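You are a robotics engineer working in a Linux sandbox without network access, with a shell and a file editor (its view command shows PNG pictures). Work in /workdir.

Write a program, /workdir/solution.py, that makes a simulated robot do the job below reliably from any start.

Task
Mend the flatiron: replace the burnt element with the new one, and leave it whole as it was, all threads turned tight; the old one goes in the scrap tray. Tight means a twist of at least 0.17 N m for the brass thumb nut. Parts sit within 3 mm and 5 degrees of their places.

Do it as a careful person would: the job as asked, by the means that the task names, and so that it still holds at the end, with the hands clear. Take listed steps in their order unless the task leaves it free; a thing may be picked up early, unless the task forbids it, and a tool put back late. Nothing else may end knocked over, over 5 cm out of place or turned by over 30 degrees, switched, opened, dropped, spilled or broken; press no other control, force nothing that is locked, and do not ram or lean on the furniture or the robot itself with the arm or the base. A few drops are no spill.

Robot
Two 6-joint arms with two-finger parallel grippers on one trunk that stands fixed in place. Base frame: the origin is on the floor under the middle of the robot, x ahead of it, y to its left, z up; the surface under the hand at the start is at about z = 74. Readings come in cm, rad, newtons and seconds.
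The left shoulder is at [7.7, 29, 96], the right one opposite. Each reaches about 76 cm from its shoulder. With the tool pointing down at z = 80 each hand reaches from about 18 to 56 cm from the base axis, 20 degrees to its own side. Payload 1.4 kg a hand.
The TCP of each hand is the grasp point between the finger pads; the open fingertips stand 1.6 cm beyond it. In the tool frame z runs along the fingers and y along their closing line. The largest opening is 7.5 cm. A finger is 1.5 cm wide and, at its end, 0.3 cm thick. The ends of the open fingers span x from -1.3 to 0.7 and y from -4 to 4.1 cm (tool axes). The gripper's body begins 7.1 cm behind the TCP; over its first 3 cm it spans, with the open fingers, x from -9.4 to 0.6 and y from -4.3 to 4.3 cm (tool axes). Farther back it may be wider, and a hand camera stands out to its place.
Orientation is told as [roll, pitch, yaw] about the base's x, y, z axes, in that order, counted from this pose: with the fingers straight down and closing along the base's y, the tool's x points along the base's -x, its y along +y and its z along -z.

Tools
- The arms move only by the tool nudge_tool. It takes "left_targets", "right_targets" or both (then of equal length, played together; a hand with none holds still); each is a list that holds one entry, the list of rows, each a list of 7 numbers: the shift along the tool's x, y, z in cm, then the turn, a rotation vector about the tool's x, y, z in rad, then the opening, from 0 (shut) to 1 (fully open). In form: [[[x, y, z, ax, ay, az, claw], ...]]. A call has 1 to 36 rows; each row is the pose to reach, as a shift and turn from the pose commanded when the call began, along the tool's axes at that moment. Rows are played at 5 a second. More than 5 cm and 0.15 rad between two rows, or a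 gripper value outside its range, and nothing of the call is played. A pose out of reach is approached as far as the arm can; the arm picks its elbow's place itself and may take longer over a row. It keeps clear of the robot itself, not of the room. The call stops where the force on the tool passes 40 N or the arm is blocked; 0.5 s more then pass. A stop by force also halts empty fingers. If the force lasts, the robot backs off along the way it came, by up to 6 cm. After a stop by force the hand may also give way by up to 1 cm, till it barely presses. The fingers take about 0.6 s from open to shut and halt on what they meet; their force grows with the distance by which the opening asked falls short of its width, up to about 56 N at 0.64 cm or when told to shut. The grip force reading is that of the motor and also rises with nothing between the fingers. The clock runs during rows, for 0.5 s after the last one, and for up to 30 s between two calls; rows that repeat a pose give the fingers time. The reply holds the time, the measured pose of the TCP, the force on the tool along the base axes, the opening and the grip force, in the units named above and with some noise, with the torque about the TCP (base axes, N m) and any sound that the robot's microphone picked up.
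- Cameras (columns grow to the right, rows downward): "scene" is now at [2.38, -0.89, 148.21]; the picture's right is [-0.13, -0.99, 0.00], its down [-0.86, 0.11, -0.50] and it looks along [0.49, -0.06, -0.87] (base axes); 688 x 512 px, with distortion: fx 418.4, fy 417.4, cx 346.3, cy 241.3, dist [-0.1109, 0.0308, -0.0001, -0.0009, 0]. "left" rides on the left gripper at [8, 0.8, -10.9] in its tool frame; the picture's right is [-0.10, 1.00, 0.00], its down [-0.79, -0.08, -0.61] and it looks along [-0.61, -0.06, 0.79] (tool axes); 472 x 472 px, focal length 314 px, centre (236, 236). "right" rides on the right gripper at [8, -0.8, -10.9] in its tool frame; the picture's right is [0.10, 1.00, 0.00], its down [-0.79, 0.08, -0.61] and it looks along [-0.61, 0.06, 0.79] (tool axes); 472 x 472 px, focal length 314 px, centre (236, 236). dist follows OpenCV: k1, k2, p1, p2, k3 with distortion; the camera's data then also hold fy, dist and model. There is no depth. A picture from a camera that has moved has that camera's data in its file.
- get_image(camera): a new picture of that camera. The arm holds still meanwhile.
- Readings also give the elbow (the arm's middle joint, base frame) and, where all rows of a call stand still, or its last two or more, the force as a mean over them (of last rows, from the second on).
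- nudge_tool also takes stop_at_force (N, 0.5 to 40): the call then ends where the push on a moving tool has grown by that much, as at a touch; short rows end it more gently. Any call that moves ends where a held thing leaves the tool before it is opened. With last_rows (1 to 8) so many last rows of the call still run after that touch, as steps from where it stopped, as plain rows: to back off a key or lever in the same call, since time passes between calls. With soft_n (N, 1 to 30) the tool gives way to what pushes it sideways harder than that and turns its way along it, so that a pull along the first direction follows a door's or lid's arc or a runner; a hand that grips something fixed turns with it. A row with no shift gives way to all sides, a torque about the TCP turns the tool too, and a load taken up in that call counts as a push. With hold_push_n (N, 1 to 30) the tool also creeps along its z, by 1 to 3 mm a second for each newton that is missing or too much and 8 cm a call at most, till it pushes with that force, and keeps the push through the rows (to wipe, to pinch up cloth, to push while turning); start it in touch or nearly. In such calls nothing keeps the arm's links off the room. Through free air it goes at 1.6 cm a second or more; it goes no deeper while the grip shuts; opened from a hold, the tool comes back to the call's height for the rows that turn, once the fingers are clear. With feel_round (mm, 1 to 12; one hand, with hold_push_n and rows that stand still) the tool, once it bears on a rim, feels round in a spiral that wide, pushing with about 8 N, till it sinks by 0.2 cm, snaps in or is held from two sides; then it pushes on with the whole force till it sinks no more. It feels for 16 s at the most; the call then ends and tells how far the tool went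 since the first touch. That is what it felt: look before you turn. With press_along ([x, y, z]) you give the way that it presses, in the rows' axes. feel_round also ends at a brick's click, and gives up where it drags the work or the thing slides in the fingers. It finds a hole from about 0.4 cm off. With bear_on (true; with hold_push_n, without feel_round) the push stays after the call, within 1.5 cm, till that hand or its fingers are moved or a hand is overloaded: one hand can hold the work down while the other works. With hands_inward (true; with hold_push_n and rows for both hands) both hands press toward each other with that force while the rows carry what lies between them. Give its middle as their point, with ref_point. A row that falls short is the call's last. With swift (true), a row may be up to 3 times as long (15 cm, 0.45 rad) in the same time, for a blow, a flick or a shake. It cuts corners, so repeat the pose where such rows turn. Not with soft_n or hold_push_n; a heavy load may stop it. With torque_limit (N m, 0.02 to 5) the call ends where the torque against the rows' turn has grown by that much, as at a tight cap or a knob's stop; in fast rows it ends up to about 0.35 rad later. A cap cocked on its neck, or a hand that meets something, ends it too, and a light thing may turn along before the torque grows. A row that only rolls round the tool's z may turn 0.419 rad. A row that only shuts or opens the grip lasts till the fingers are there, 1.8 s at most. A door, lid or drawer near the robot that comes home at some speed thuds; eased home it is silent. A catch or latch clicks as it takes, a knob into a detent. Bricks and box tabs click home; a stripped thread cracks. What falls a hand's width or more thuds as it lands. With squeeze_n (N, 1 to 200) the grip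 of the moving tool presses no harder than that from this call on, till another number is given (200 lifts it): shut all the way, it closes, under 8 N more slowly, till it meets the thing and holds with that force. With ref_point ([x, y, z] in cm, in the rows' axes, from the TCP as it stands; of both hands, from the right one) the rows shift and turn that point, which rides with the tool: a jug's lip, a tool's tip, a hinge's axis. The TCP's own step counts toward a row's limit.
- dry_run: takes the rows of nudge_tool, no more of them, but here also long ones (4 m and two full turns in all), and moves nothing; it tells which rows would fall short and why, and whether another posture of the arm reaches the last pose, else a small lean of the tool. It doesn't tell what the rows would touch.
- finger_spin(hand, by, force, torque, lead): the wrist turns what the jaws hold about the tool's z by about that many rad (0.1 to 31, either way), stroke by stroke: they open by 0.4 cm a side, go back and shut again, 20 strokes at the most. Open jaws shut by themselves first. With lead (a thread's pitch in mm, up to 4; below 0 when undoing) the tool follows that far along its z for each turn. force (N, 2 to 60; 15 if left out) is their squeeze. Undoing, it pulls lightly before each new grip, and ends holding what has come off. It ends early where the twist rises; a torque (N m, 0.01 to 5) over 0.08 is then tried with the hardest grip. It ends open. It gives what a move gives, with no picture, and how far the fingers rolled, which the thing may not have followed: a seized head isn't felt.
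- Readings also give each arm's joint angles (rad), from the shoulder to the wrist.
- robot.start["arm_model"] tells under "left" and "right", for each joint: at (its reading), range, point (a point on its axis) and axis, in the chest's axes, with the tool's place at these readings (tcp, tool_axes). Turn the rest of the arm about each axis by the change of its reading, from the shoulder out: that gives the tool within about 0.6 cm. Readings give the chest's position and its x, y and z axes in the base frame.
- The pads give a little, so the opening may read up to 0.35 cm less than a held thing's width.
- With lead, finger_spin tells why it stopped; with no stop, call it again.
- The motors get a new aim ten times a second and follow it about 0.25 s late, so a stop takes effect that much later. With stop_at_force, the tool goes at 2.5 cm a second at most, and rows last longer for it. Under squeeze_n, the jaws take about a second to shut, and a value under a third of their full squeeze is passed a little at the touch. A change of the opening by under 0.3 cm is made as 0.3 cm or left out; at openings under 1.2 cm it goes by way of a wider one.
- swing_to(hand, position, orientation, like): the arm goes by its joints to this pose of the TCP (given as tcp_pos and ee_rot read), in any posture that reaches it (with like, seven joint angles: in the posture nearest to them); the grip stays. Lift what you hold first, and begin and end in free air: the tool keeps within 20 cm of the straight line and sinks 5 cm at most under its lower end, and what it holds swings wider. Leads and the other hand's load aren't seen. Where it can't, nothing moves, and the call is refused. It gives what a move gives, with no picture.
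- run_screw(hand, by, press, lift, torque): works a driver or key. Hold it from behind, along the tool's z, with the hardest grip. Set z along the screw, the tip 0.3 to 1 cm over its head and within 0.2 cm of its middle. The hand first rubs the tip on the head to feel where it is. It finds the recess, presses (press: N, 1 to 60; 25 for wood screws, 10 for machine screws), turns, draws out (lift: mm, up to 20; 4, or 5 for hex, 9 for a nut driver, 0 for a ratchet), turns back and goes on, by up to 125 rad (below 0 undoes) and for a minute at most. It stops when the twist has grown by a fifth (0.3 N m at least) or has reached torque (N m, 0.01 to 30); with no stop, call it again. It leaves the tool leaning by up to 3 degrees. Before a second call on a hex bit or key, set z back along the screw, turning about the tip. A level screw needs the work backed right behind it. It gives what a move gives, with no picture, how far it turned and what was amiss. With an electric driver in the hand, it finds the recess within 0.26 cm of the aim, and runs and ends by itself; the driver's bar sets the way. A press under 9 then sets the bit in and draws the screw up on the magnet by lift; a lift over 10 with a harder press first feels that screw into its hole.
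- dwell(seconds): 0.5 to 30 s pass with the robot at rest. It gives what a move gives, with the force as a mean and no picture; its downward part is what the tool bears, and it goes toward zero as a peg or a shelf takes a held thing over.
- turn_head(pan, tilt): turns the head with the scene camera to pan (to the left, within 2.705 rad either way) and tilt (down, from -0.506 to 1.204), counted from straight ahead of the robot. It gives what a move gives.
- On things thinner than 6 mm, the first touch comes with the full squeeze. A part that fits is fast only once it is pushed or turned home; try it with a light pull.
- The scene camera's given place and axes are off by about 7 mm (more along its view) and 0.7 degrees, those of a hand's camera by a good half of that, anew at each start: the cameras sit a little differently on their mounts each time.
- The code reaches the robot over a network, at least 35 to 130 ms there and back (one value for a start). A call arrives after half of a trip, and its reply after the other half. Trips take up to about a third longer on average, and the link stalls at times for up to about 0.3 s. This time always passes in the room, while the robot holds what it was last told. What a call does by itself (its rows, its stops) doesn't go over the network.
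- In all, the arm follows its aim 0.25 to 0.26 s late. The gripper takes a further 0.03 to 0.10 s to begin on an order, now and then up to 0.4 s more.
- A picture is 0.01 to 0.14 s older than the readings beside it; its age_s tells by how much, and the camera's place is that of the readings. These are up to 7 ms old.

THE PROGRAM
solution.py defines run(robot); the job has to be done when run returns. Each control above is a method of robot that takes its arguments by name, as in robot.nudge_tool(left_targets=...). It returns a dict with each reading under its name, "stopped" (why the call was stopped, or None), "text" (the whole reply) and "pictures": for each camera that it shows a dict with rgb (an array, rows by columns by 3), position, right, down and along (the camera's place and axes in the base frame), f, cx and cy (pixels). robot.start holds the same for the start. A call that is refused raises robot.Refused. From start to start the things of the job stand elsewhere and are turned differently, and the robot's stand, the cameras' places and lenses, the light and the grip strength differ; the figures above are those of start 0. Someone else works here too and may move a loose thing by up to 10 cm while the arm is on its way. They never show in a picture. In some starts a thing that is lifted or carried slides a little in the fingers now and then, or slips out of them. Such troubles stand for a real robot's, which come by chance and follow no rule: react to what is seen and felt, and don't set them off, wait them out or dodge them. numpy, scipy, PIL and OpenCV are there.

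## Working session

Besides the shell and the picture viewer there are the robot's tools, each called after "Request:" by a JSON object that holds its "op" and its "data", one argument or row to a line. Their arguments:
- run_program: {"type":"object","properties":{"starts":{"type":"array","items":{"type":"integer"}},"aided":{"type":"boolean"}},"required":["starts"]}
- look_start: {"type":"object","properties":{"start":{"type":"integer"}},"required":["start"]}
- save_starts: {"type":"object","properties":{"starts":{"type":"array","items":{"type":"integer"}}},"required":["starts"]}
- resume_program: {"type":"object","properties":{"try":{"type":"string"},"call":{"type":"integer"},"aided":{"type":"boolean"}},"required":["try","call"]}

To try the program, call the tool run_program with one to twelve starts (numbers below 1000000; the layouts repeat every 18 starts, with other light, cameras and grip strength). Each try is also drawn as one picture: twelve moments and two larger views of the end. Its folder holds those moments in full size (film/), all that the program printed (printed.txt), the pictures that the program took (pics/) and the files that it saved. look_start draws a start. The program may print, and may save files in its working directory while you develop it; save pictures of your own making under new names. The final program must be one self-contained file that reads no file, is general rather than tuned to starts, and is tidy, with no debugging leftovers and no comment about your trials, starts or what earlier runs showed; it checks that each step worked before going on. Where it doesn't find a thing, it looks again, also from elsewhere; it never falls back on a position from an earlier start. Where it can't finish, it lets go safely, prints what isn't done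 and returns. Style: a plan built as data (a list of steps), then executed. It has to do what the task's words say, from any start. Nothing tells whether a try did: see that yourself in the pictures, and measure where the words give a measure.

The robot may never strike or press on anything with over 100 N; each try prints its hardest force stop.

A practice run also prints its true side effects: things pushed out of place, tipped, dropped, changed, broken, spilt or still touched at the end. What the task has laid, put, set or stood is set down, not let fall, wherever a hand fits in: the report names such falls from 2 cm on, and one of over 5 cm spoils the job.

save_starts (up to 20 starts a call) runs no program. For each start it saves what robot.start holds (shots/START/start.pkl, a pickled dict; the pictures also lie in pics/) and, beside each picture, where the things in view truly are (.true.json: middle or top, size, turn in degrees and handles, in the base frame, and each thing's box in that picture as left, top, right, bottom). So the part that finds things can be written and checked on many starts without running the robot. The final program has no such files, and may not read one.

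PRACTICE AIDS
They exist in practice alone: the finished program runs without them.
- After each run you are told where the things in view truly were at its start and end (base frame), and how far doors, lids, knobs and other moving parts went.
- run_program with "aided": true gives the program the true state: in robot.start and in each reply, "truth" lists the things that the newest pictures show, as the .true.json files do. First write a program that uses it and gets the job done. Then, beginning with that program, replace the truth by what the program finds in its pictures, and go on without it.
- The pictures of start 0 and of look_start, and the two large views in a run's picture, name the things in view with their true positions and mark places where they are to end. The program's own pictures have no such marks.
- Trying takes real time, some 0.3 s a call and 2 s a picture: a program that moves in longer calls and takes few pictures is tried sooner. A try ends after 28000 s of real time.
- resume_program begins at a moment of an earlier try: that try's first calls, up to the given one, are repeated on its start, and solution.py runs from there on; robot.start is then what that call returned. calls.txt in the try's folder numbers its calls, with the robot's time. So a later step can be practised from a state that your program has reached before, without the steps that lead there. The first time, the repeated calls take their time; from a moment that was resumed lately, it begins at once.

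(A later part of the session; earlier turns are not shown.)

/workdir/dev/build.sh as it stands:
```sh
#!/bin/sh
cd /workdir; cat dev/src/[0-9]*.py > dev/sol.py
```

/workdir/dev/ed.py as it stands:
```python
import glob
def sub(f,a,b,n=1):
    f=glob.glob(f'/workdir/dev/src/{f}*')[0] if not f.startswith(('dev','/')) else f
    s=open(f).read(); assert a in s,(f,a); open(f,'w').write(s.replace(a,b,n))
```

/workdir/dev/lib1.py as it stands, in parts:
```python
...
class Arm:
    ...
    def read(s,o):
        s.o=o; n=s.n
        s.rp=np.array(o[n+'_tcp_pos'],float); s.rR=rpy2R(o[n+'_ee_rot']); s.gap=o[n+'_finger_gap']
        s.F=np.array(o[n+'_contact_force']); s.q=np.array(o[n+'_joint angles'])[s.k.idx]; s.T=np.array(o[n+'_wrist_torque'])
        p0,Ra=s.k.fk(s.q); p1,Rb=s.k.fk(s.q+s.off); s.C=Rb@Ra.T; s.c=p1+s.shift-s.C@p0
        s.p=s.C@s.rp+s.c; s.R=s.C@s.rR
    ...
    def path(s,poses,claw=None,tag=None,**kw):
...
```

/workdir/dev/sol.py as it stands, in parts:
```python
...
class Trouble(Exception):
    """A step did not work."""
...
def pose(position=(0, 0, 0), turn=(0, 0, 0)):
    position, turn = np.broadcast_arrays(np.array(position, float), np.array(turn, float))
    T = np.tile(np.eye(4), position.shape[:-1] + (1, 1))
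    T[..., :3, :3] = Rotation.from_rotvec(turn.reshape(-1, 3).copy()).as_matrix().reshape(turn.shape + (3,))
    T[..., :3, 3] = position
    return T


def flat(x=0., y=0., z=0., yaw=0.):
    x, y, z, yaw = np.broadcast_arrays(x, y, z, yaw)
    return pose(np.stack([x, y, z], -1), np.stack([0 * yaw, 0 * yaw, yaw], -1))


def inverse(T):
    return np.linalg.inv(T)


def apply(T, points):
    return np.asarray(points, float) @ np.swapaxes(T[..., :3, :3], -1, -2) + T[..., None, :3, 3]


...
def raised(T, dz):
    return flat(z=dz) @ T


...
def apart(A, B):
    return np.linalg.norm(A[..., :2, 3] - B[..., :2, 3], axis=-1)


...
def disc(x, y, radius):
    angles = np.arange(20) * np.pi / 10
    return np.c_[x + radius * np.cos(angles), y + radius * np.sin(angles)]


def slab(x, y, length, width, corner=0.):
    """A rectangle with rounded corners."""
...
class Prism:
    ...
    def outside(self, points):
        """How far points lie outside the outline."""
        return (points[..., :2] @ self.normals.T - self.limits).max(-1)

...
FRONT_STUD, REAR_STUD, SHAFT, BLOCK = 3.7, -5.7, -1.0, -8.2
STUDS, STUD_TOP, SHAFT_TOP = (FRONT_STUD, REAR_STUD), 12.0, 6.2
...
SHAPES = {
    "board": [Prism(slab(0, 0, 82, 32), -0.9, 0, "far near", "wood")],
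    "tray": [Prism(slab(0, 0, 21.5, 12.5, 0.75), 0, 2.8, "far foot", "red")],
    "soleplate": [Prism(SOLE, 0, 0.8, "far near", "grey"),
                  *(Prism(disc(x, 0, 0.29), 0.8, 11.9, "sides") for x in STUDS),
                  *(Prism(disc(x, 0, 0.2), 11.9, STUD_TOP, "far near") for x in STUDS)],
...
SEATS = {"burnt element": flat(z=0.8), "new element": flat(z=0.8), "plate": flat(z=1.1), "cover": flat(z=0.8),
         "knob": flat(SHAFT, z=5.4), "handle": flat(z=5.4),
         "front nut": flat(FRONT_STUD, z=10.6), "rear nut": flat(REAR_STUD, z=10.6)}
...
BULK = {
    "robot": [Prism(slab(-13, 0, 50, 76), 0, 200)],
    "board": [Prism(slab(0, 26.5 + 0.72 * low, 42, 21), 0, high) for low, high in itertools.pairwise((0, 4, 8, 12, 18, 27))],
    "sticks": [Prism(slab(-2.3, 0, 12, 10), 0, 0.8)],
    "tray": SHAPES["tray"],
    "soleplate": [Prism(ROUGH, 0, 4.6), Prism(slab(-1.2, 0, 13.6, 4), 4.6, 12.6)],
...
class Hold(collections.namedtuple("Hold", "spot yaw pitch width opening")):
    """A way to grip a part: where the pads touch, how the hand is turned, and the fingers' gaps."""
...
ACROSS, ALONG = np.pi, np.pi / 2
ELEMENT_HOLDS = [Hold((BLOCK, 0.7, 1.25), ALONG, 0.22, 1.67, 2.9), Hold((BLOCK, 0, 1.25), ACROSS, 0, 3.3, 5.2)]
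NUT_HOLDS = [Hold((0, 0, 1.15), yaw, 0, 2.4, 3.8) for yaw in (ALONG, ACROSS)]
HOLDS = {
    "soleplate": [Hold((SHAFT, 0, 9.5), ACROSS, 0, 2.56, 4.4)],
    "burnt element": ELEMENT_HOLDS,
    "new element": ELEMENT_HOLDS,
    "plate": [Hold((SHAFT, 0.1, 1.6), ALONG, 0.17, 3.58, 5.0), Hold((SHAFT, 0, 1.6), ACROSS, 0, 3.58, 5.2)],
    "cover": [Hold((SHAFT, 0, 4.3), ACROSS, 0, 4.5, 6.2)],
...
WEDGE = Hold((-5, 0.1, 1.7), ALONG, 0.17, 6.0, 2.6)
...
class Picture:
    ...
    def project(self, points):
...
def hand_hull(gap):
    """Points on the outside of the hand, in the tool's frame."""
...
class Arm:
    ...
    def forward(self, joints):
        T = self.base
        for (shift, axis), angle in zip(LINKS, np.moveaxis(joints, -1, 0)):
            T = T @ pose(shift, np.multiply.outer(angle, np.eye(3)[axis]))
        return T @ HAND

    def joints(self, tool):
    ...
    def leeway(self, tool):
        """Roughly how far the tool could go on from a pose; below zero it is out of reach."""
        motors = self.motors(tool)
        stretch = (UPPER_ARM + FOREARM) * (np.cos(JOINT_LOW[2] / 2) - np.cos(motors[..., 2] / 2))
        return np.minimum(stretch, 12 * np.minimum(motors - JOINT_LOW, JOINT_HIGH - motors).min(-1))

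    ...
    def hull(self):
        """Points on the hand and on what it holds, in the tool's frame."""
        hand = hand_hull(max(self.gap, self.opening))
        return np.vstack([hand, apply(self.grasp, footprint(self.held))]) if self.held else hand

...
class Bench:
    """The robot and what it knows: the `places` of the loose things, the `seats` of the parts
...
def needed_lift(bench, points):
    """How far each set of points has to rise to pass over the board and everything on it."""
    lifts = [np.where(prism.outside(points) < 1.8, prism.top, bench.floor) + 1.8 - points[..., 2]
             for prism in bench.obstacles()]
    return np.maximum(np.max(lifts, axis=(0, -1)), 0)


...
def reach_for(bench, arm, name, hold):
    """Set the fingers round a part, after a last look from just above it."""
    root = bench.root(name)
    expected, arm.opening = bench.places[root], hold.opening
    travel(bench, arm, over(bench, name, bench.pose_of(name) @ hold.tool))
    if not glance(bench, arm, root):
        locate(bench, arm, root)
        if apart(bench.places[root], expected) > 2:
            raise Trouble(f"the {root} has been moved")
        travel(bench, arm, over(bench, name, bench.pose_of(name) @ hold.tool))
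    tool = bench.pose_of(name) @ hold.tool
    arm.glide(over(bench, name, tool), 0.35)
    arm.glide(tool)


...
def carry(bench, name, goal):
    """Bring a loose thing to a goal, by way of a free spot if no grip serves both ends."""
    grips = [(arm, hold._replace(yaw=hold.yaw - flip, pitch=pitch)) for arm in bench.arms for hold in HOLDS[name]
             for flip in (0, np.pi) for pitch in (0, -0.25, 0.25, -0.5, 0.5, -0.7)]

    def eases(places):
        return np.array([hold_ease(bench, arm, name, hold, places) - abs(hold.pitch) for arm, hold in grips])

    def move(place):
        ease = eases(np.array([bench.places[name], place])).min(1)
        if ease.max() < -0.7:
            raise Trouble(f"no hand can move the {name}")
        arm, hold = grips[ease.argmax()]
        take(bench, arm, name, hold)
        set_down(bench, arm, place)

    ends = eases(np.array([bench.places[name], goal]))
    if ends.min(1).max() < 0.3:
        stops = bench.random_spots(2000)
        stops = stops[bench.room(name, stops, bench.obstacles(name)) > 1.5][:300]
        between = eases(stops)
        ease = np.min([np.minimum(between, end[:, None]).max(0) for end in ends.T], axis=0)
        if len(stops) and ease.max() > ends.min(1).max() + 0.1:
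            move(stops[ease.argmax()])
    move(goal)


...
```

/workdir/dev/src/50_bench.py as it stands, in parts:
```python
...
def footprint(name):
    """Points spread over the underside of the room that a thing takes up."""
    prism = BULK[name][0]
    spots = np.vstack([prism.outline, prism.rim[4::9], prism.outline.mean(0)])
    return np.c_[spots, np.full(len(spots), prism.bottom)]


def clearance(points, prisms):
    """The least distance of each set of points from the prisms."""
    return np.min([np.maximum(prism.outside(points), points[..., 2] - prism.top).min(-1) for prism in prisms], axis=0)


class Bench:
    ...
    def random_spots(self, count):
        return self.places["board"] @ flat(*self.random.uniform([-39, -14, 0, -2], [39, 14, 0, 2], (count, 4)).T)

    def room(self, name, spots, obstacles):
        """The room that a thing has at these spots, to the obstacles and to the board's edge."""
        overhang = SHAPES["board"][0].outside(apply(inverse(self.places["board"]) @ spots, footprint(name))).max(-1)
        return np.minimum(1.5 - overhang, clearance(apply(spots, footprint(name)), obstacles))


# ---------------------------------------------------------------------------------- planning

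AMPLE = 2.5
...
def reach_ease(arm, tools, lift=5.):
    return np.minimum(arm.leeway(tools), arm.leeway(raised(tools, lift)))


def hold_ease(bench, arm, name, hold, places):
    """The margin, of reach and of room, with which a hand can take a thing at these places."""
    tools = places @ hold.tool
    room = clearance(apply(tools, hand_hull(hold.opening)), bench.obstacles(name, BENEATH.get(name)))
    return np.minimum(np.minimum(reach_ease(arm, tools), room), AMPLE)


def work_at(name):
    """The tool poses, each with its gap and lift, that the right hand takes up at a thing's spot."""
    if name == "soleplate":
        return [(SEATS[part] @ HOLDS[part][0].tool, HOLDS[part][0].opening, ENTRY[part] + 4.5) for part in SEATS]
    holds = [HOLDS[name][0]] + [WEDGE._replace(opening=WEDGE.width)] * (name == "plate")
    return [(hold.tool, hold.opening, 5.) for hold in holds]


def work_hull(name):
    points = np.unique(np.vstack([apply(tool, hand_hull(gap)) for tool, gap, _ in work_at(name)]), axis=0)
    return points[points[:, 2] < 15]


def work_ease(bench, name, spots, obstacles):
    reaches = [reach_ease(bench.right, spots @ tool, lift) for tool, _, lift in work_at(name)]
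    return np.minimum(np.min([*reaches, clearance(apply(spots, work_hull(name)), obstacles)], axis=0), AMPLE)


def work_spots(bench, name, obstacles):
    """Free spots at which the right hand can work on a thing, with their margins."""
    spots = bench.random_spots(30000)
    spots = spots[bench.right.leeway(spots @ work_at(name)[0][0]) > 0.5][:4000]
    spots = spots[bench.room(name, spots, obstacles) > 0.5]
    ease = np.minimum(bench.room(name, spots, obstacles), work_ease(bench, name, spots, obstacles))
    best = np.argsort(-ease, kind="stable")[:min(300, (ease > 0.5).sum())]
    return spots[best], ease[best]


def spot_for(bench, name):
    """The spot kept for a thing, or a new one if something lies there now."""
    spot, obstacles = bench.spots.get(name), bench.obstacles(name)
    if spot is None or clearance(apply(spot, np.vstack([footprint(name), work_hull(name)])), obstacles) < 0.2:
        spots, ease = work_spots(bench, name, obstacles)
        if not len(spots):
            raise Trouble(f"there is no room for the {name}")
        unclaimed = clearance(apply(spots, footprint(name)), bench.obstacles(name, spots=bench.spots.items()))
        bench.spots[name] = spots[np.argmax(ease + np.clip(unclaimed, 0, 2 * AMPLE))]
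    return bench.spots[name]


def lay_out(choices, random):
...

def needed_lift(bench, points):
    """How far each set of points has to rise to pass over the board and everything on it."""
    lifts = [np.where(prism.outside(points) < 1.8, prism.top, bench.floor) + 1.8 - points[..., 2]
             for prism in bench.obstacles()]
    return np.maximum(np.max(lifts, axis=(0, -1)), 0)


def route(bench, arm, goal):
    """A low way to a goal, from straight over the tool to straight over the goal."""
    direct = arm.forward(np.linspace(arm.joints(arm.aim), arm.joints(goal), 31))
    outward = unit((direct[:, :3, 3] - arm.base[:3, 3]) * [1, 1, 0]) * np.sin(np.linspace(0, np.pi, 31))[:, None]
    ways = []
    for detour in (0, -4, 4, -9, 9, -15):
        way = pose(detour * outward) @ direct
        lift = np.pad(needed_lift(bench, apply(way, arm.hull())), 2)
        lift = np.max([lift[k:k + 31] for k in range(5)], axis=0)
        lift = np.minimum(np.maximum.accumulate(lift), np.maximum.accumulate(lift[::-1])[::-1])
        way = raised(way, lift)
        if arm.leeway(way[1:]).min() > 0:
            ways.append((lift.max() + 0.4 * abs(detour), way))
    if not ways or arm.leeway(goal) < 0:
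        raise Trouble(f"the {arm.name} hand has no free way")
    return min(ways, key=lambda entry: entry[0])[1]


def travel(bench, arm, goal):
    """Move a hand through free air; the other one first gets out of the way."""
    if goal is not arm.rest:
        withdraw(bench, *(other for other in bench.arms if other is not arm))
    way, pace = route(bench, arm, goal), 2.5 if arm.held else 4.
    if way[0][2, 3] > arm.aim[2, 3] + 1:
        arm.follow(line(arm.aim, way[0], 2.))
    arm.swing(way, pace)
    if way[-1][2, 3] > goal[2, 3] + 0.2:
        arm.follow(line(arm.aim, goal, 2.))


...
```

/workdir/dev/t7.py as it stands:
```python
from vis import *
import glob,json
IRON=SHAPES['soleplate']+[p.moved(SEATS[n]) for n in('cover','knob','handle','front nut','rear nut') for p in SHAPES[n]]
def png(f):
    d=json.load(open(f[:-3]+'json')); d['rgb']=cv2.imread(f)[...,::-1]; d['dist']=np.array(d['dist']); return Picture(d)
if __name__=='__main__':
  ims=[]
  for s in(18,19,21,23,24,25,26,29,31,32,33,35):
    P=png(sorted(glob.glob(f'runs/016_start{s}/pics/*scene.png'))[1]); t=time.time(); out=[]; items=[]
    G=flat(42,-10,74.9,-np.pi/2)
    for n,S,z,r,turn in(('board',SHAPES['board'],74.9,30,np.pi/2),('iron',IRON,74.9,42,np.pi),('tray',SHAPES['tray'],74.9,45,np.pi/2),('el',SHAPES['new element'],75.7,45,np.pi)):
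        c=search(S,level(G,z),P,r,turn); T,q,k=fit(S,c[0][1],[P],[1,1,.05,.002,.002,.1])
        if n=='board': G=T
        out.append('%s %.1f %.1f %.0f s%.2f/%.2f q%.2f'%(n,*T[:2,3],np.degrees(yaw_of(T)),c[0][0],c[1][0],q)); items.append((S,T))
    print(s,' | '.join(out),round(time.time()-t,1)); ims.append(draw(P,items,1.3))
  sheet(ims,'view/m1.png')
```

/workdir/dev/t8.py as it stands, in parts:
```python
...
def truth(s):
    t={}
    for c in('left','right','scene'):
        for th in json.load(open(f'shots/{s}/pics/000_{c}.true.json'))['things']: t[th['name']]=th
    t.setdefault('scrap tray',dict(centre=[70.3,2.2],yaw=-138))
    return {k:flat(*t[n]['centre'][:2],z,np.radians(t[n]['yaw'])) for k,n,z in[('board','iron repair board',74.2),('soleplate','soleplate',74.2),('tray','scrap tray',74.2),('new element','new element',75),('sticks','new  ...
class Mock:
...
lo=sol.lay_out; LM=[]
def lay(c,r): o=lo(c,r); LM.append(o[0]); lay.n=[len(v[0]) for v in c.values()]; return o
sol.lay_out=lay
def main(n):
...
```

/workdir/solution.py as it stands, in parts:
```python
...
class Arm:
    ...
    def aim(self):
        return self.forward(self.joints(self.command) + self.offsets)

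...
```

View /workdir/view/m.png

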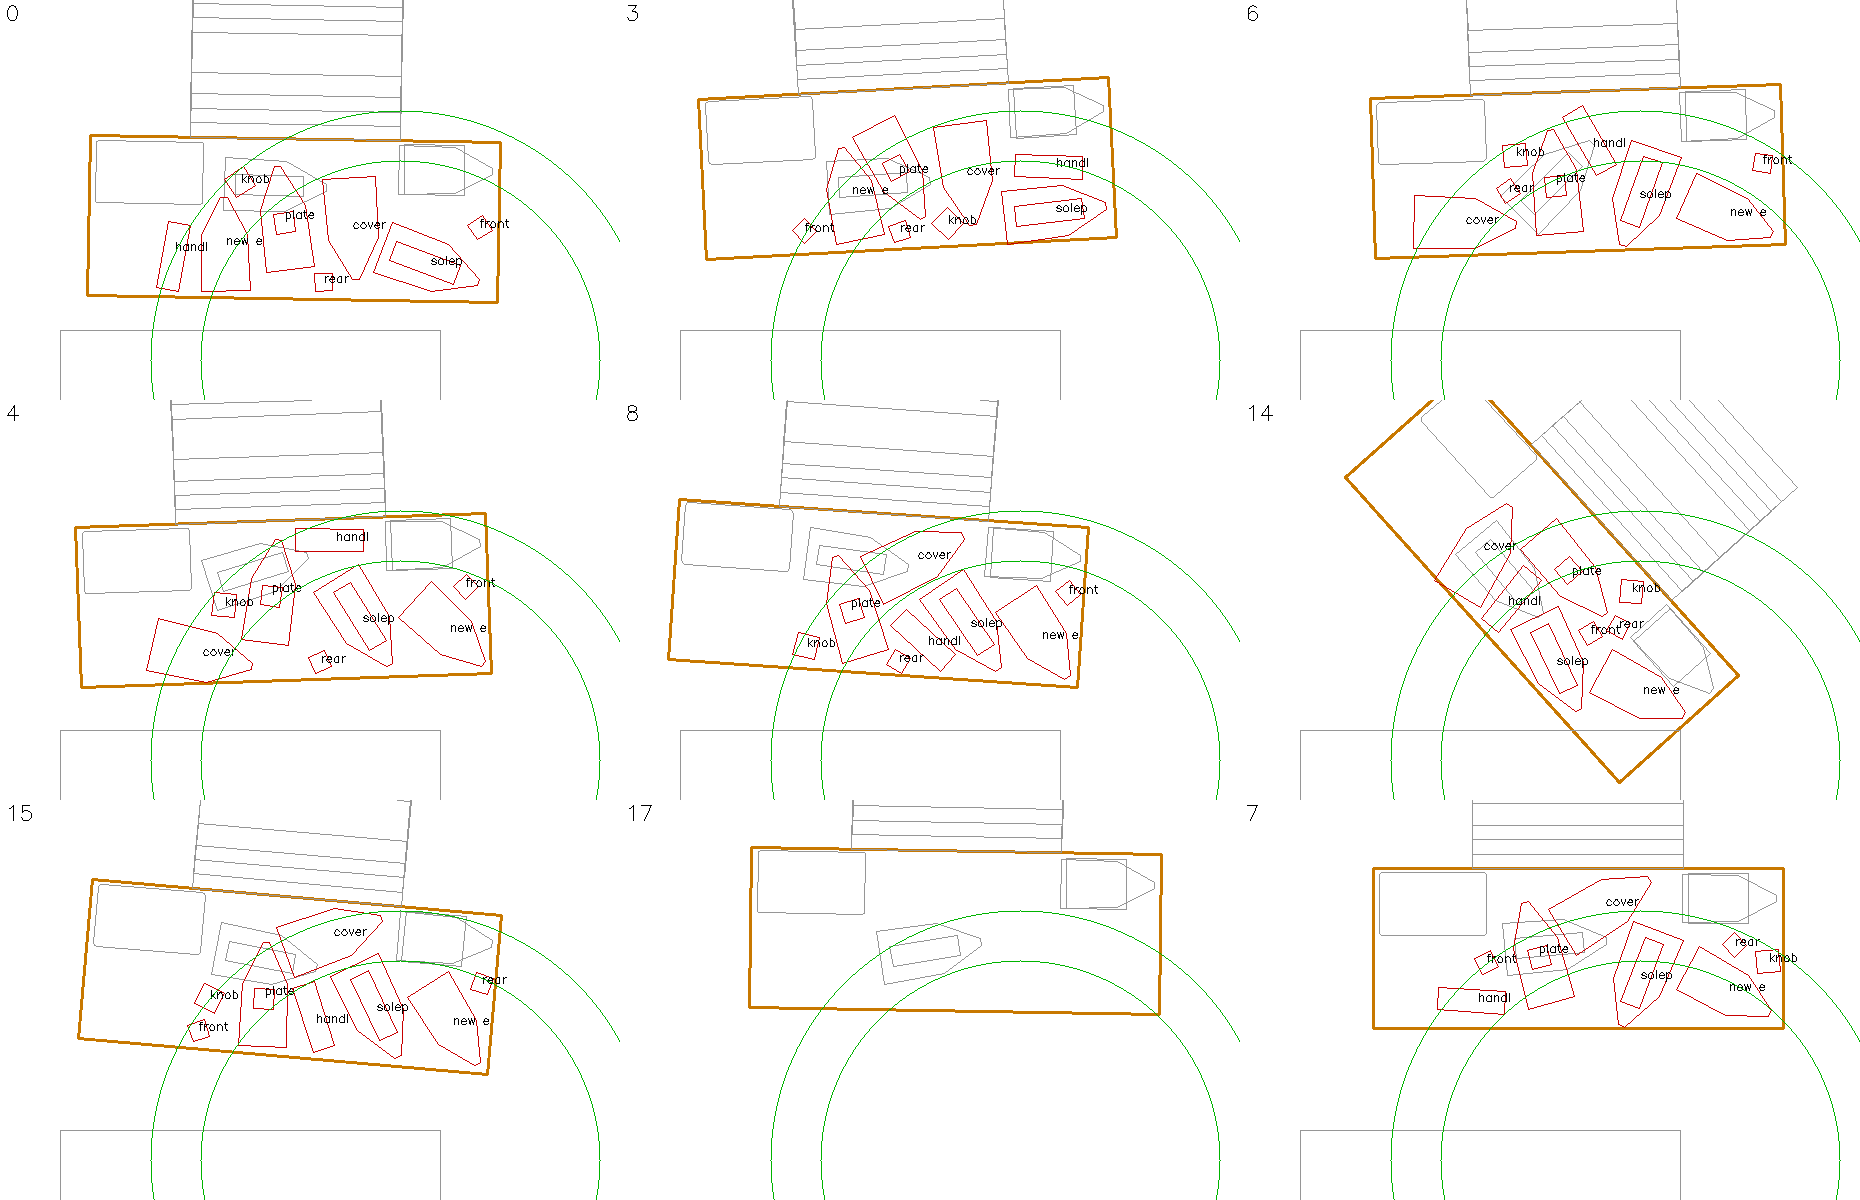

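View /workdir/view/m1.png

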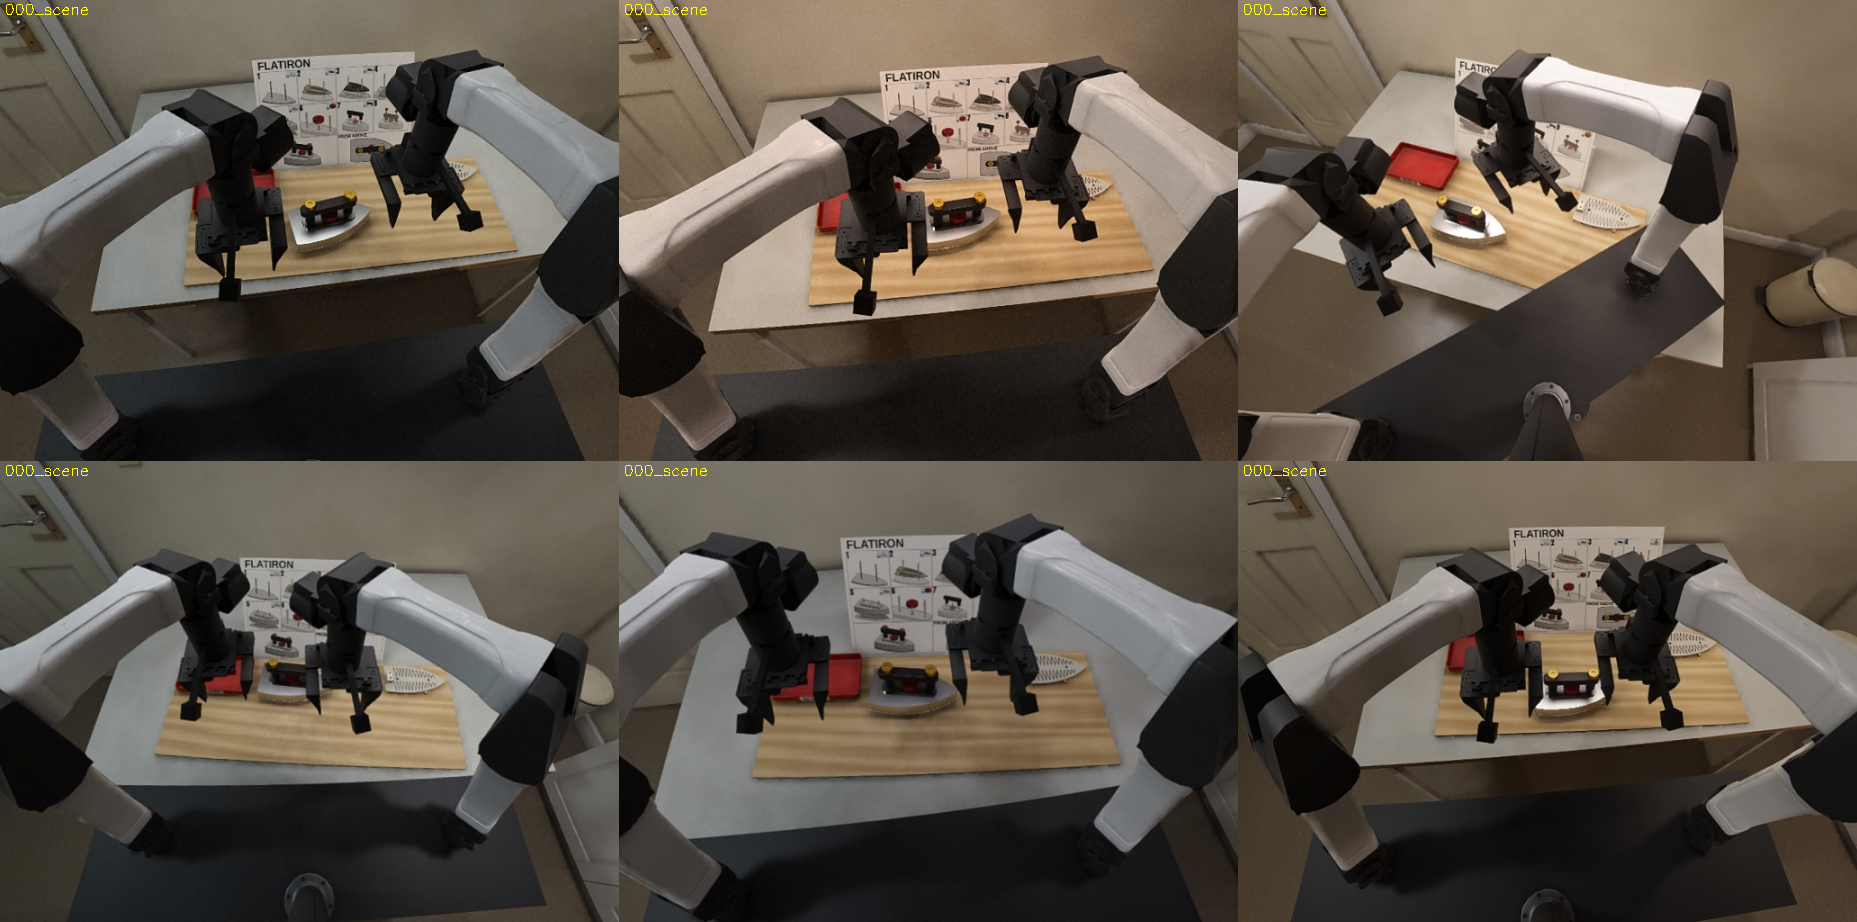

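```bash
cd /workdir; python - <<'EOF'
import sys; sys.path.insert(0,'dev')
from ed import sub
from t7 import png,np
for s,pts in((14,[(210,455),(455,252),(540,335)]),(17,[(130,425),(590,355)]),(15,[(150,422),(570,358)])):
    P=png(f'shots/{s}/pics/000_scene.png')
    for z in(89,):
        X,Y=np.meshgrid(np.arange(-20,30,.1),np.arange(-70,70,.1)); G=np.stack([X,Y,0*X+z],-1).reshape(-1,3); U=P.project(G)
        print(s,[G[np.linalg.norm(U-p,axis=1).argmin()] for p in pts])
s=open('dev/src/50_bench.py').read()
a=s.index('def work_at'); b=s.index('def needed_lift')
s=s[:a]+'''def work_at(name):
    """The tool poses, each with its gap and lift, that the right hand takes up at a thing's spot."""
    if name == "soleplate":
        return [(SEATS[part] @ HOLDS[part][0].tool, HOLDS[part][0].opening, STUD_TOP + 3.5 - SEATS[part][2, 3])
                for part in SEATS]
    holds = [HOLDS[name][0]] + [WEDGE._replace(opening=WEDGE.width)] * (name == "plate")
    return [(hold.tool, hold.opening, 5.) for hold in holds]


@functools.cache
def claim(name):
    """Points on a thing at its spot and on the hand that works there."""
    points = [apply(tool, hand_hull(gap)) for tool, gap, _ in work_at(name)]
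    if name == "soleplate":
        points.append(np.c_[disc(SHAFT, 0, 11.5) * [1.4, 1], np.full(20, 19.5)])
    return np.unique(np.vstack([footprint(name), *points]), axis=0)


def work_ease(bench, name, spots, obstacles):
    """The margin, of reach and of room, with which the right hand can work on a thing at these spots."""
    reaches = [reach_ease(bench.right, spots @ tool, lift) for tool, _, lift in work_at(name)]
    rooms = [bench.support(name, spots), clearance(apply(spots, claim(name)), obstacles)]
    return np.minimum(np.min(reaches + rooms, axis=0), AMPLE)


def work_spots(bench, name, obstacles):
    spots = bench.random_spots(12000)
    spots = spots[np.minimum(bench.right.leeway(spots @ work_at(name)[0][0]), bench.support(name, spots)) > 0][:1500]
    spots = spots[work_ease(bench, name, spots, obstacles) > 0]
    if not len(spots):
        raise Trouble(f"there is no room for the {name}")
    return spots


def best_spot(bench, name, options, spots, ignored):
    """The option that leaves the most margin beside the spots of the other things, and that margin."""
    others = [(other, spot) for other, spot in spots.items() if other != name]
    ease = work_ease(bench, name, options, bench.obstacles(ignored, spots=others))
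    for other, spot in others:
        ease = np.minimum(ease, clearance(apply(inverse(options) @ spot, claim(other)), BULK[name]))
    return options[ease.argmax()], ease.max()


def spot_for(bench, name):
    """The spot kept for a thing, or a new one if something lies there now."""
    obstacles = bench.obstacles(name)
    if name not in bench.spots or work_ease(bench, name, bench.spots[name], obstacles) < 0:
        options = work_spots(bench, name, obstacles)
        bench.spots[name] = best_spot(bench, name, options, bench.spots, name)[0]
    return bench.spots[name]


def lay_out(bench, choices):
    """Give each thing a spot, then let them shuffle apart; gives the least margin and the spots."""
    spots, margins = {}, {}
    for shuffle in np.geomspace(2.5, 0.4, 9):
        for name, options in choices.items():
            tried = bench.random.choice(options, 50)
            if name in spots and len(options) > 1:
                shifts = bench.random.normal(0, shuffle, (50, 4)) * [1, 1, 0, 0.1]
                tried = np.vstack([[spots[name]], spots[name] @ flat(*shifts.T), tried])
            spots[name], margins[name] = best_spot(bench, name, tried, spots, "soleplate")
        if min(margins.values()) >= AMPLE:
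            break
    return min(margins.values()), spots


def arrange(bench):
    """Choose where the iron is worked on, at best where it stands, and where its parts wait."""
    names = ["soleplate", "plate", "cover", "new element", "handle", "knob", "front nut", "rear nut"]
    if hold_ease(bench, bench.right, "new element", ELEMENT_HOLDS[0], bench.places["new element"]) > 0.8:
        names.remove("new element")
    obstacles, iron = bench.obstacles("soleplate"), bench.places["soleplate"]
    choices = {name: work_spots(bench, name, obstacles) for name in names}
    may_stay, best = work_ease(bench, "soleplate", iron, obstacles) > 1, 0.5
    for attempt in range(16):
        stays = may_stay and attempt < 2
        margin, spots = lay_out(bench, {**choices, "soleplate": iron[None]} if stays else choices)
        if margin + stays > best:
            best, bench.spots = margin + stays, spots
        if best > 2:
            break
    if not bench.spots:
        raise Trouble("there is no room to work on the board")


'''+s[b:]
a=s.index('    def room('); b=s.index('# ---------------------------------------------------------------------------------- planning')
s=s[:a]+'''    def support(self, name, spots):
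        """How far the bearing part of a thing lies inside the board's edge."""
        core = footprint(name) * [0.75, 0.6, 1] - [1.5, 0, 0]
        return -SHAPES["board"][0].outside(apply(inverse(self.places["board"]) @ spots, core)).max(-1)


'''+s[b:]
open('dev/src/50_bench.py','w').write(s)
sub('50','''    lifts = [np.where(prism.outside(points) < 1.8, prism.top, bench.floor) + 1.8 - points[..., 2]
             for prism in bench.obstacles()]
    return np.maximum(np.max(lifts, axis=(0, -1)), 0)''','''    tops = [np.where(prism.outside(points) < (1.8 if prism.top < bench.floor + 15 else 0), prism.top, bench.floor)
            for prism in bench.obstacles()]
    return np.maximum(np.max(tops - points[..., 2], axis=(0, -1)) + 1.8, 0)''')
sub('70','stops = stops[bench.room(name, stops, bench.obstacles(name)) > 1.5][:300]','room = np.minimum(bench.support(name, stops), clearance(apply(stops, footprint(name)), bench.obstacles(name)))\n        stops = stops[room > 2][:300]')
sub('80','''    if work_ease(bench, "soleplate", bench.places["soleplate"][None], bench.obstacles("soleplate")) < 0.5 \\
            or apart(''','''    if apart(''')
sub('25','[Hold((BLOCK, 0.7, 1.25), ALONG, 0.22, 1.67, 2.9), Hold((BLOCK, 0, 1.25), ACROSS, 0, 3.3, 5.2)]','[Hold((BLOCK, 0, 1.25), ACROSS, 0.1, 3.3, 5.0), Hold((BLOCK, 0, 1.25), ALONG, 0, 1.67, 3.4)]')
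sub('25','slab(-13, 0, 50, 76)','slab(-11, 0, 50, 100)')
sub('dev/t8.py',"def lay(c,r): o=lo(c,r); LM.append(o[0]); lay.n=[len(v[0]) for v in c.values()]","def lay(b,c): o=lo(b,c); LM.append(o[0]); lay.n=[len(v) for v in c.values()]")
EOF
sh dev/build.sh; export OMP_NUM_THREADS=1 OPENBLAS_NUM_THREADS=1; time (python dev/t8.py 0 1 2 3 4 5 6 7 8 2>&1 | tail -12 | cut -c1-250 & python dev/t8.py 9 10 11 12 13 14 15 16 17 2>&1 | tail -12| cut -c1-250; wait)
```

```text
14 [array([ 6.2, 18.3, 89. ]), array([ 15.2, -36.9,  89. ]), array([ -6.2, -40. ,  89. ])]
17 [array([14.7, 29.5, 89. ]), array([ 14.8, -43.1,  89. ])]
15 [array([13.6, 26.2, 89. ]), array([ 13.4, -38.9,  89. ])]
9 964 674 arr 3s 2 2.5 [506, 784, 849, 1035] iron [ 31.4 -24.5] -118 sole:r3.1/0 burn:r1.6/0 burn:l0.0/0 sole:r3.1/0
10 941 656 arr 2s 1 2.5 [414, 721, 807, 932] iron [ 32.3 -33.4] -130 sole:r3.1/0 burn:l0.0/0.25 sole:r3.1/0
11 940 656 arr 2s 1 2.5 [530, 773, 830, 988] iron [ 29.8 -38.2] -132 sole:r3.1/0 burn:l0.0/0.25 sole:r3.1/0
12 929 650 arr 3s 2 2.5 [472, 834, 1019, 1162] iron [ 31.4 -29.3] -127 sole:r3.1/0 burn:l3.1/-0.25 sole:r3.1/0
13 936 657 arr 3s 2 2.2 [515, 822, 914, 1139] iron [ 31.1 -27.7] -149 sole:r3.1/0 burn:l3.1/0 sole:r3.1/0
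14 388 261 arr 20s 16 1.7 [177, 564, 765, 838] iron [ 32.2 -18.4] -78 sole:r3.1/-0.25 !! take off the cover: the right hand has no free way
15 950 652 arr 5s 3 2.3 [441, 825, 997, 1139] iron [ 30.2 -38.5] -97 sole:r3.1/-0.25 burn:l0.0/0 sole:r3.1/-0.25
16 948 651 arr 2s 1 2.5 [527, 862, 907, 1122] iron [ 31.7 -31.8] -132 sole:r3.1/0 burn:l0.0/0 sole:r3.1/0
17 433 285 arr 23s 16 1.4 [113, 951, 1122, 1186] iron [ 39.9 -25.1] -114 sole:r3.1/-0.25 !! take off the plate: the right hand has no free way
0 952 658 arr 3s 2 2.3 [345, 791, 939, 1070] iron [ 31.8 -24.2] -110 sole:r3.1/0 burn:l0.0/0 sole:r3.1/0
1 966 669 arr 4s 3 2.5 [541, 850, 905, 1123] iron [ 28.9 -18.3] -109 sole:r3.1/0 burn:r0.0/0 burn:l0.0/0 sole:r3.1/0
2 940 659 arr 4s 3 2.3 [354, 791, 938, 1064] iron [ 30.5 -20.6] -60 sole:r3.1/-0.25 burn:l0.0/0 sole:r3.1/-0.25
3 937 651 arr 2s 1 2.4 [336, 875, 997, 1173] iron [ 34.7 -26. ] -99 sole:r3.1/-0.25 burn:l3.1/0 sole:r3.1/-0.25
4 928 652 arr 2s 1 2.5 [476, 829, 1007, 1172] iron [ 31.3 -27.7] -137 sole:r3.1/-0.25 burn:l0.0/0 sole:r3.1/-0.25
5 965 675 arr 23s 16 1.9 [252, 947, 1048, 1122] iron [ 37.  -27.3] -106 sole:r3.1/0 burn:r3.1/-0.5 burn:l1.6/-0.5 sole:r3.1/0
6 942 656 arr 2s 1 2.3 [428, 915, 964, 1172] iron [ 35.3 -29.4] -131 sole:r3.1/0 burn:l0.0/-0.25 sole:r3.1/0
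7 996 690 arr 23s 16 1.9 [231, 975, 1061, 1136] iron [ 37.3 -21. ] -109 sole:r3.1/-0.25 new :r1.6/-0.5 burn:r3.1/-0.5 burn:l1.6/-0.5 sole:r3.1/-0.25
8 426 283 arr 5s 3 2.0 [379, 791, 952, 1126] iron [ 32.8 -24. ] -127 sole:r3.1/-0.5 !! take off the plate: the right hand has no free way
real	1m50.944s
user	3m25.282s
sys	0m3.119s
```

```bash
cd /workdir; export OMP_NUM_THREADS=1; cat > /tmp/a.py <<'EOF'
import sys; sys.path.insert(0,'dev')
from t8 import *
for n in range(18):
    r=Mock(n); b=Bench(r); b.places.update(truth(n)); I=b.places['soleplate']
    print(n,np.array([reach_ease(b.right,I@t,l) for t,_,l in work_at('soleplate')]),b.support('soleplate',I).round(1),clearance(apply(I,claim('soleplate')),b.obstacles('soleplate')).round(1),hold_ease(b,b.right,'new element',ELEMENT_HOLDS[0],b.places['new element']).round(1))
ro=sol.route
def route(b,a,g):
    try: return ro(b,a,g)
    except Trouble:
        d=a.forward(np.linspace(a.joints(a.aim),a.joints(g),31)); l=needed_lift(b,apply(d,a.hull())); print(a.aim[:3,3],g[:3,3],l,a.leeway(d),a.leeway(raised(d,l)),a.joints(g),sep='\n'); raise
sol.route=route
for n in(8,14,17): main(n)
EOF
python /tmp/a.py
```

```text
0 [-3.1 -3.1 -4.1 -0.4  1.5 -0.3  2.2 -2.6] 6.1 1.5 2.5
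1 [4.4 4.4 1.1 3.3 4.9 3.4 3.8 4. ] 3.9 5.2 2.5
2 [-3.1 -3.1 -4.1 -0.9  1.2 -0.7  2.2 -2.5] 8.1 1.1 2.5
3 [-3.  -3.  -4.  -3.4  0.1 -3.3  1.  -2.4] 9.8 2.4 2.5
4 [-2.8 -2.8 -3.9 -3.3 -1.1 -3.2 -2.5 -2.4] 6.9 1.2 2.5
5 [-3.3 -3.3 -2.2  0.8  2.5  0.9  2.7  0.4] 6.3 5.1 0.6
6 [ 4.4  4.4 -1.2  2.6  2.9  2.7  1.8  2.9] 6.0 6.0 2.5
7 [-2.9 -2.9 -4.  -2.4  0.4 -2.2 -2.2 -2.4] 12.3 2.3 0.1
8 [-2.5 -2.5 -3.3 -2.7 -2.4 -2.7 -2.4 -2.4] 5.9 1.5 2.5
9 [-1.4 -1.4 -1.3  1.3  2.9  1.4  3.   1.2] 6.9 1.1 2.5
10 [ 1.5  1.5 -0.4  2.2  3.8  2.3  3.3  2.4] 6.5 1.2 2.5
11 [3.  3.  1.  3.  4.6 3.1 4.  3.5] 11.7 1.4 2.5
12 [-3.1 -3.1 -4.2 -0.3  1.6 -0.1  1.8 -2.6] 9.5 2.0 2.5
13 [-3.4 -3.4  0.4  1.3  2.9  1.4  3.8  1.5] 10.1 2.4 2.5
14 [-2.9 -2.9  0.4 -3.2 -2.5 -3.1  3.1 -2.5] 8.0 4.5 2.5
15 [-2.7 -2.7 -3.6 -3.  -2.4 -3.  -1.1 -2.4] 8.6 2.2 2.5
16 [-0.4 -0.4  0.5  2.   3.5  2.1  3.9  2.3] 8.0 2.1 2.5
17 [-3.  -3.  -4.1 -1.2  0.9 -1.1 -1.1 -2.4] 7.4 4.4 -2.4
[ 33.6 -23.3  91. ]
[41.1 -6.8 79.3]
[0.5 0.7 0.9 1.2 1.4 1.7 2.  2.3 2.6 2.9 3.2 3.6 3.9 4.3 4.7 5.1 5.5 5.9 6.3 6.8 7.2 7.7 8.2 8.6 1.7 2.2 2.7 3.2 3.8 0.  0. ]
[4.  4.  4.  3.9 3.9 3.9 3.8 3.8 3.8 3.7 3.7 3.6 3.6 3.6 3.5 3.5 3.5 3.4 3.4 3.4 3.3 3.3 3.3 3.2 3.2 3.2 3.1 3.1 3.1 3.  2.9]
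[ 3.8  3.7  3.5  3.4  3.3  3.1  3.   2.8  2.6  2.5  2.3  2.1  1.9  1.7  1.6  1.4  1.1  0.9  0.7  0.5  0.3  0.  -0.2 -0.5  2.5  2.3  2.1  1.9  1.7  3.   2.9]
[ 0.6  1.1  0.7  1.5  0.1 -0.3]
8 426 283 arr 5s 3 2.0 [379, 791, 952, 1126] iron [ 32.8 -24. ] -127 sole:r3.1/-0.5 !! take off the plate: the right hand has no free way
[ 31.9 -17.4  90.5]
[39.3  1.  81.7]
[3.4 3.4 3.4 3.5 3.6 3.7 3.8 3.9 4.1 4.2 4.4 4.7 4.9 5.2 5.4 5.7 6.1 6.4 6.7 7.1 7.5 7.9 8.3 8.8 9.2 9.7 2.2 2.6 3.2 0.  0. ]
[5.8 5.7 5.7 5.6 5.5 5.5 5.4 5.4 5.3 5.2 5.2 5.1 5.  5.  4.9 4.9 4.8 4.7 4.7 4.6 4.5 4.5 4.4 4.4 4.3 4.2 4.  3.7 3.3 3.  2.7]
[ 4.2  4.1  4.1  4.   3.9  3.8  3.7  3.6  3.5  3.3  3.2  3.   2.9  2.7  2.5  2.3  2.1  1.9  1.6  1.4  1.1  0.9  0.6  0.2 -0.1 -0.6  3.3  3.   2.5  3.   2.7]
[ 0.7  1.   0.7  1.4 -0.   0.3]
14 388 261 arr 18s 16 1.7 [177, 564, 765, 838] iron [ 32.2 -18.4] -78 sole:r3.1/-0.25 !! take off the cover: the right hand has no free way
[ 40.6 -24.3  91. ]
[ 48.6 -40.4  79.3]
[ 0.5  0.8  1.2  1.6  1.9  2.3  2.6  3.   3.4  3.8  4.1  4.5  4.9  5.3  5.7  6.1  6.5  6.9  7.3  7.7  8.1  8.5  8.9  9.3  9.7 10.1 10.6 11.  11.4 11.8  4.2]
[2.  2.  2.1 2.1 2.1 2.1 2.2 2.2 2.2 2.2 2.3 2.3 2.3 2.4 2.4 2.4 2.4 2.5 2.5 2.5 2.5 2.6 2.6 2.6 2.6 2.7 2.7 2.7 2.6 2.4 2.3]
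[ 1.8  1.7  1.5  1.4  1.3  1.1  1.   0.9  0.7  0.6  0.4  0.3  0.1 -0.  -0.2 -0.3 -0.5 -0.7 -0.8 -1.  -1.2 -1.4 -1.6 -1.9 -2.1 -2.4 -2.8 -3.3 -4.  -4.   1.2]
[-0.1  1.1  0.6  1.5  0.1 -0.6]
17 433 285 arr 22s 16 1.4 [113, 951, 1122, 1186] iron [ 39.9 -25.1] -114 sole:r3.1/-0.25 !! take off the plate: the right hand has no free way
```

```bash
cd /workdir; python - <<'EOF'
import sys; sys.path.insert(0,'dev')
from ed import sub
s=open('dev/src/50_bench.py').read()
a=s.index('def route'); b=s.index('def travel')
s=s[:a]+'''def route(bench, arm, goal):
    """A low and short way to a goal, from straight over the tool to straight over the goal."""
    direct = arm.forward(np.linspace(arm.joints(arm.aim), arm.joints(goal), 41))
    early = np.interp(np.arange(41), [0, 8, 32], [0, 1, 0])[:, None]
    ways = []
    for size in np.linspace(0, 9, 60):
        first, last = detours = bench.random.normal(0, size, (2, 3)) * [1, 1, 0] * bench.random.integers(0, 2, (2, 1))
        way = pose(early * first + early[::-1] * last) @ direct
        lift = np.pad(needed_lift(bench, apply(way, arm.hull())), 1)
        lift = np.max([lift[:-2], lift[1:-1], lift[2:]], axis=0)
        way = raised(way, np.minimum(np.maximum.accumulate(lift), np.maximum.accumulate(lift[::-1])[::-1]))
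        if arm.leeway(way[1:]).min() > min(0.2, arm.leeway(way[[0, -1]]).min() - 0.05):
            ways.append((way[:, 2, 3].mean() + 0.3 * np.linalg.norm(detours, axis=1).sum(), way))
            if lift.max() < 10:
                break
    if not ways or arm.leeway(goal) < 0:
        raise Trouble(f"the {arm.name} hand has no free way")
    return min(ways, key=lambda entry: entry[0])[1]


'''+s[b:]
open('dev/src/50_bench.py','w').write(s)
sub('50','min(0.2, arm.leeway(way[[0, -1]]).min() - 0.05)','min(0.2, arm.leeway(direct[[0, -1]]).min() - 0.05)')
sub('25','slab(-11, 0, 50, 100)','slab(-9.5, 0, 50, 100)')
sub('50','work_ease(bench, "soleplate", iron, obstacles) > 1, 0.5','work_ease(bench, "soleplate", iron, obstacles) > 1.2, 0.5')
EOF
sh dev/build.sh; export OMP_NUM_THREADS=1 OPENBLAS_NUM_THREADS=1; time (python dev/t8.py 0 1 2 3 4 5 6 7 8 2>&1 | tail -12 | cut -c1-250 & python dev/t8.py 9 10 11 12 13 14 15 16 17 2>&1 | tail -12| cut -c1-250; wait)
```

```text
0 934 649 arr 3s 2 2.2 [277, 723, 874, 922] iron [ 31.1 -21.6] -141 sole:r3.1/0 burn:l0.0/0.5 sole:r3.1/0
1 941 645 arr 2s 2 2.5 [531, 848, 894, 1135] iron [ 31.5 -34.7] -92 sole:r3.1/0 burn:l0.0/0 sole:r3.1/0
2 948 649 arr 2s 1 2.2 [293, 725, 884, 925] iron [ 32.4 -23. ] -79 sole:r3.1/-0.25 burn:l0.0/0.5 sole:r3.1/-0.25
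3 941 645 arr 4s 3 2.1 [383, 864, 1043, 1155] iron [ 34.4 -29.4] -105 sole:r3.1/-0.25 burn:l1.6/-0.5 sole:r3.1/-0.25
4 930 646 arr 4s 3 2.3 [429, 825, 1026, 1176] iron [ 29.5 -24.5] -108 sole:r3.1/-0.25 burn:l0.0/0 sole:r3.1/-0.25
5 961 663 arr 22s 16 2.0 [283, 921, 1089, 1151] iron [ 36.8 -32.9] -118 sole:r3.1/0 burn:r0.0/0.25 burn:l1.6/-0.5 sole:r3.1/0
6 493 336 arr 1s 1 2.5 [426, 919, 951, 1197] iron [ 34.4 -28.8] -117 sole:r3.1/0 !! put on the plate: there is no room for the plate
7 989 681 arr 4s 2 2.0 [241, 937, 1078, 1166] iron [ 37.4 -31.6] -116 sole:r3.1/-0.25 new :r1.6/-0.25 burn:r1.6/0.25 burn:l1.6/-0.7 sole:r3.1/-0.25
8 941 650 arr 3s 2 2.2 [348, 776, 987, 1108] iron [ 34.8 -16.5] -99 sole:r3.1/-0.5 burn:l3.1/-0.25 sole:r3.1/-0.5
9 928 651 arr 2s 1 2.5 [396, 756, 838, 952] iron [ 33.5 -29. ] -140 sole:r3.1/0 burn:l1.6/0.25 sole:r3.1/0
10 943 661 arr 4s 3 2.5 [321, 644, 738, 823] iron [ 31.1 -18.8] -119 sole:r3.1/0 burn:r0.0/0 burn:r3.1/-0.7 sole:r3.1/0
11 954 648 arr 1s 1 2.5 [416, 736, 800, 921] iron [ 31.5 -33.3] -78 sole:r3.1/0 burn:l0.0/0 sole:r3.1/0
12 931 645 arr 3s 2 2.4 [483, 830, 1030, 1168] iron [ 29.9 -34.2] -104 sole:r3.1/0 burn:l3.1/0 sole:r3.1/0
13 934 646 arr 2s 1 2.4 [407, 808, 918, 1113] iron [ 30.6 -31.5] -119 sole:r3.1/0 burn:l0.0/0.25 sole:r3.1/0
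14 456 292 arr 18s 16 0.8 [148, 544, 733, 805] iron [ 31.4 -19.4] -58 sole:r3.1/-0.25 !! put on the new element: there is no room for the new element
15 941 647 arr 2s 1 2.3 [455, 830, 1041, 1138] iron [ 32.  -31.1] -148 sole:r3.1/-0.5 burn:l3.1/0 sole:r3.1/-0.5
16 926 646 arr 6s 5 2.5 [538, 856, 894, 1138] iron [ 31.4 -27.8] -128 sole:r3.1/0 burn:l0.0/0 sole:r3.1/0
17 966 681 arr 21s 16 1.4 [126, 899, 1144, 1179] iron [ 39.8 -29.5] -114 sole:r3.1/-0.25 new :r1.6/-0.5 new :r1.6/-0.25 burn:l1.6/-0.5 sole:r3.1/-0.25
real	1m36.311s
user	2m53.731s
sys	0m2.994s
```

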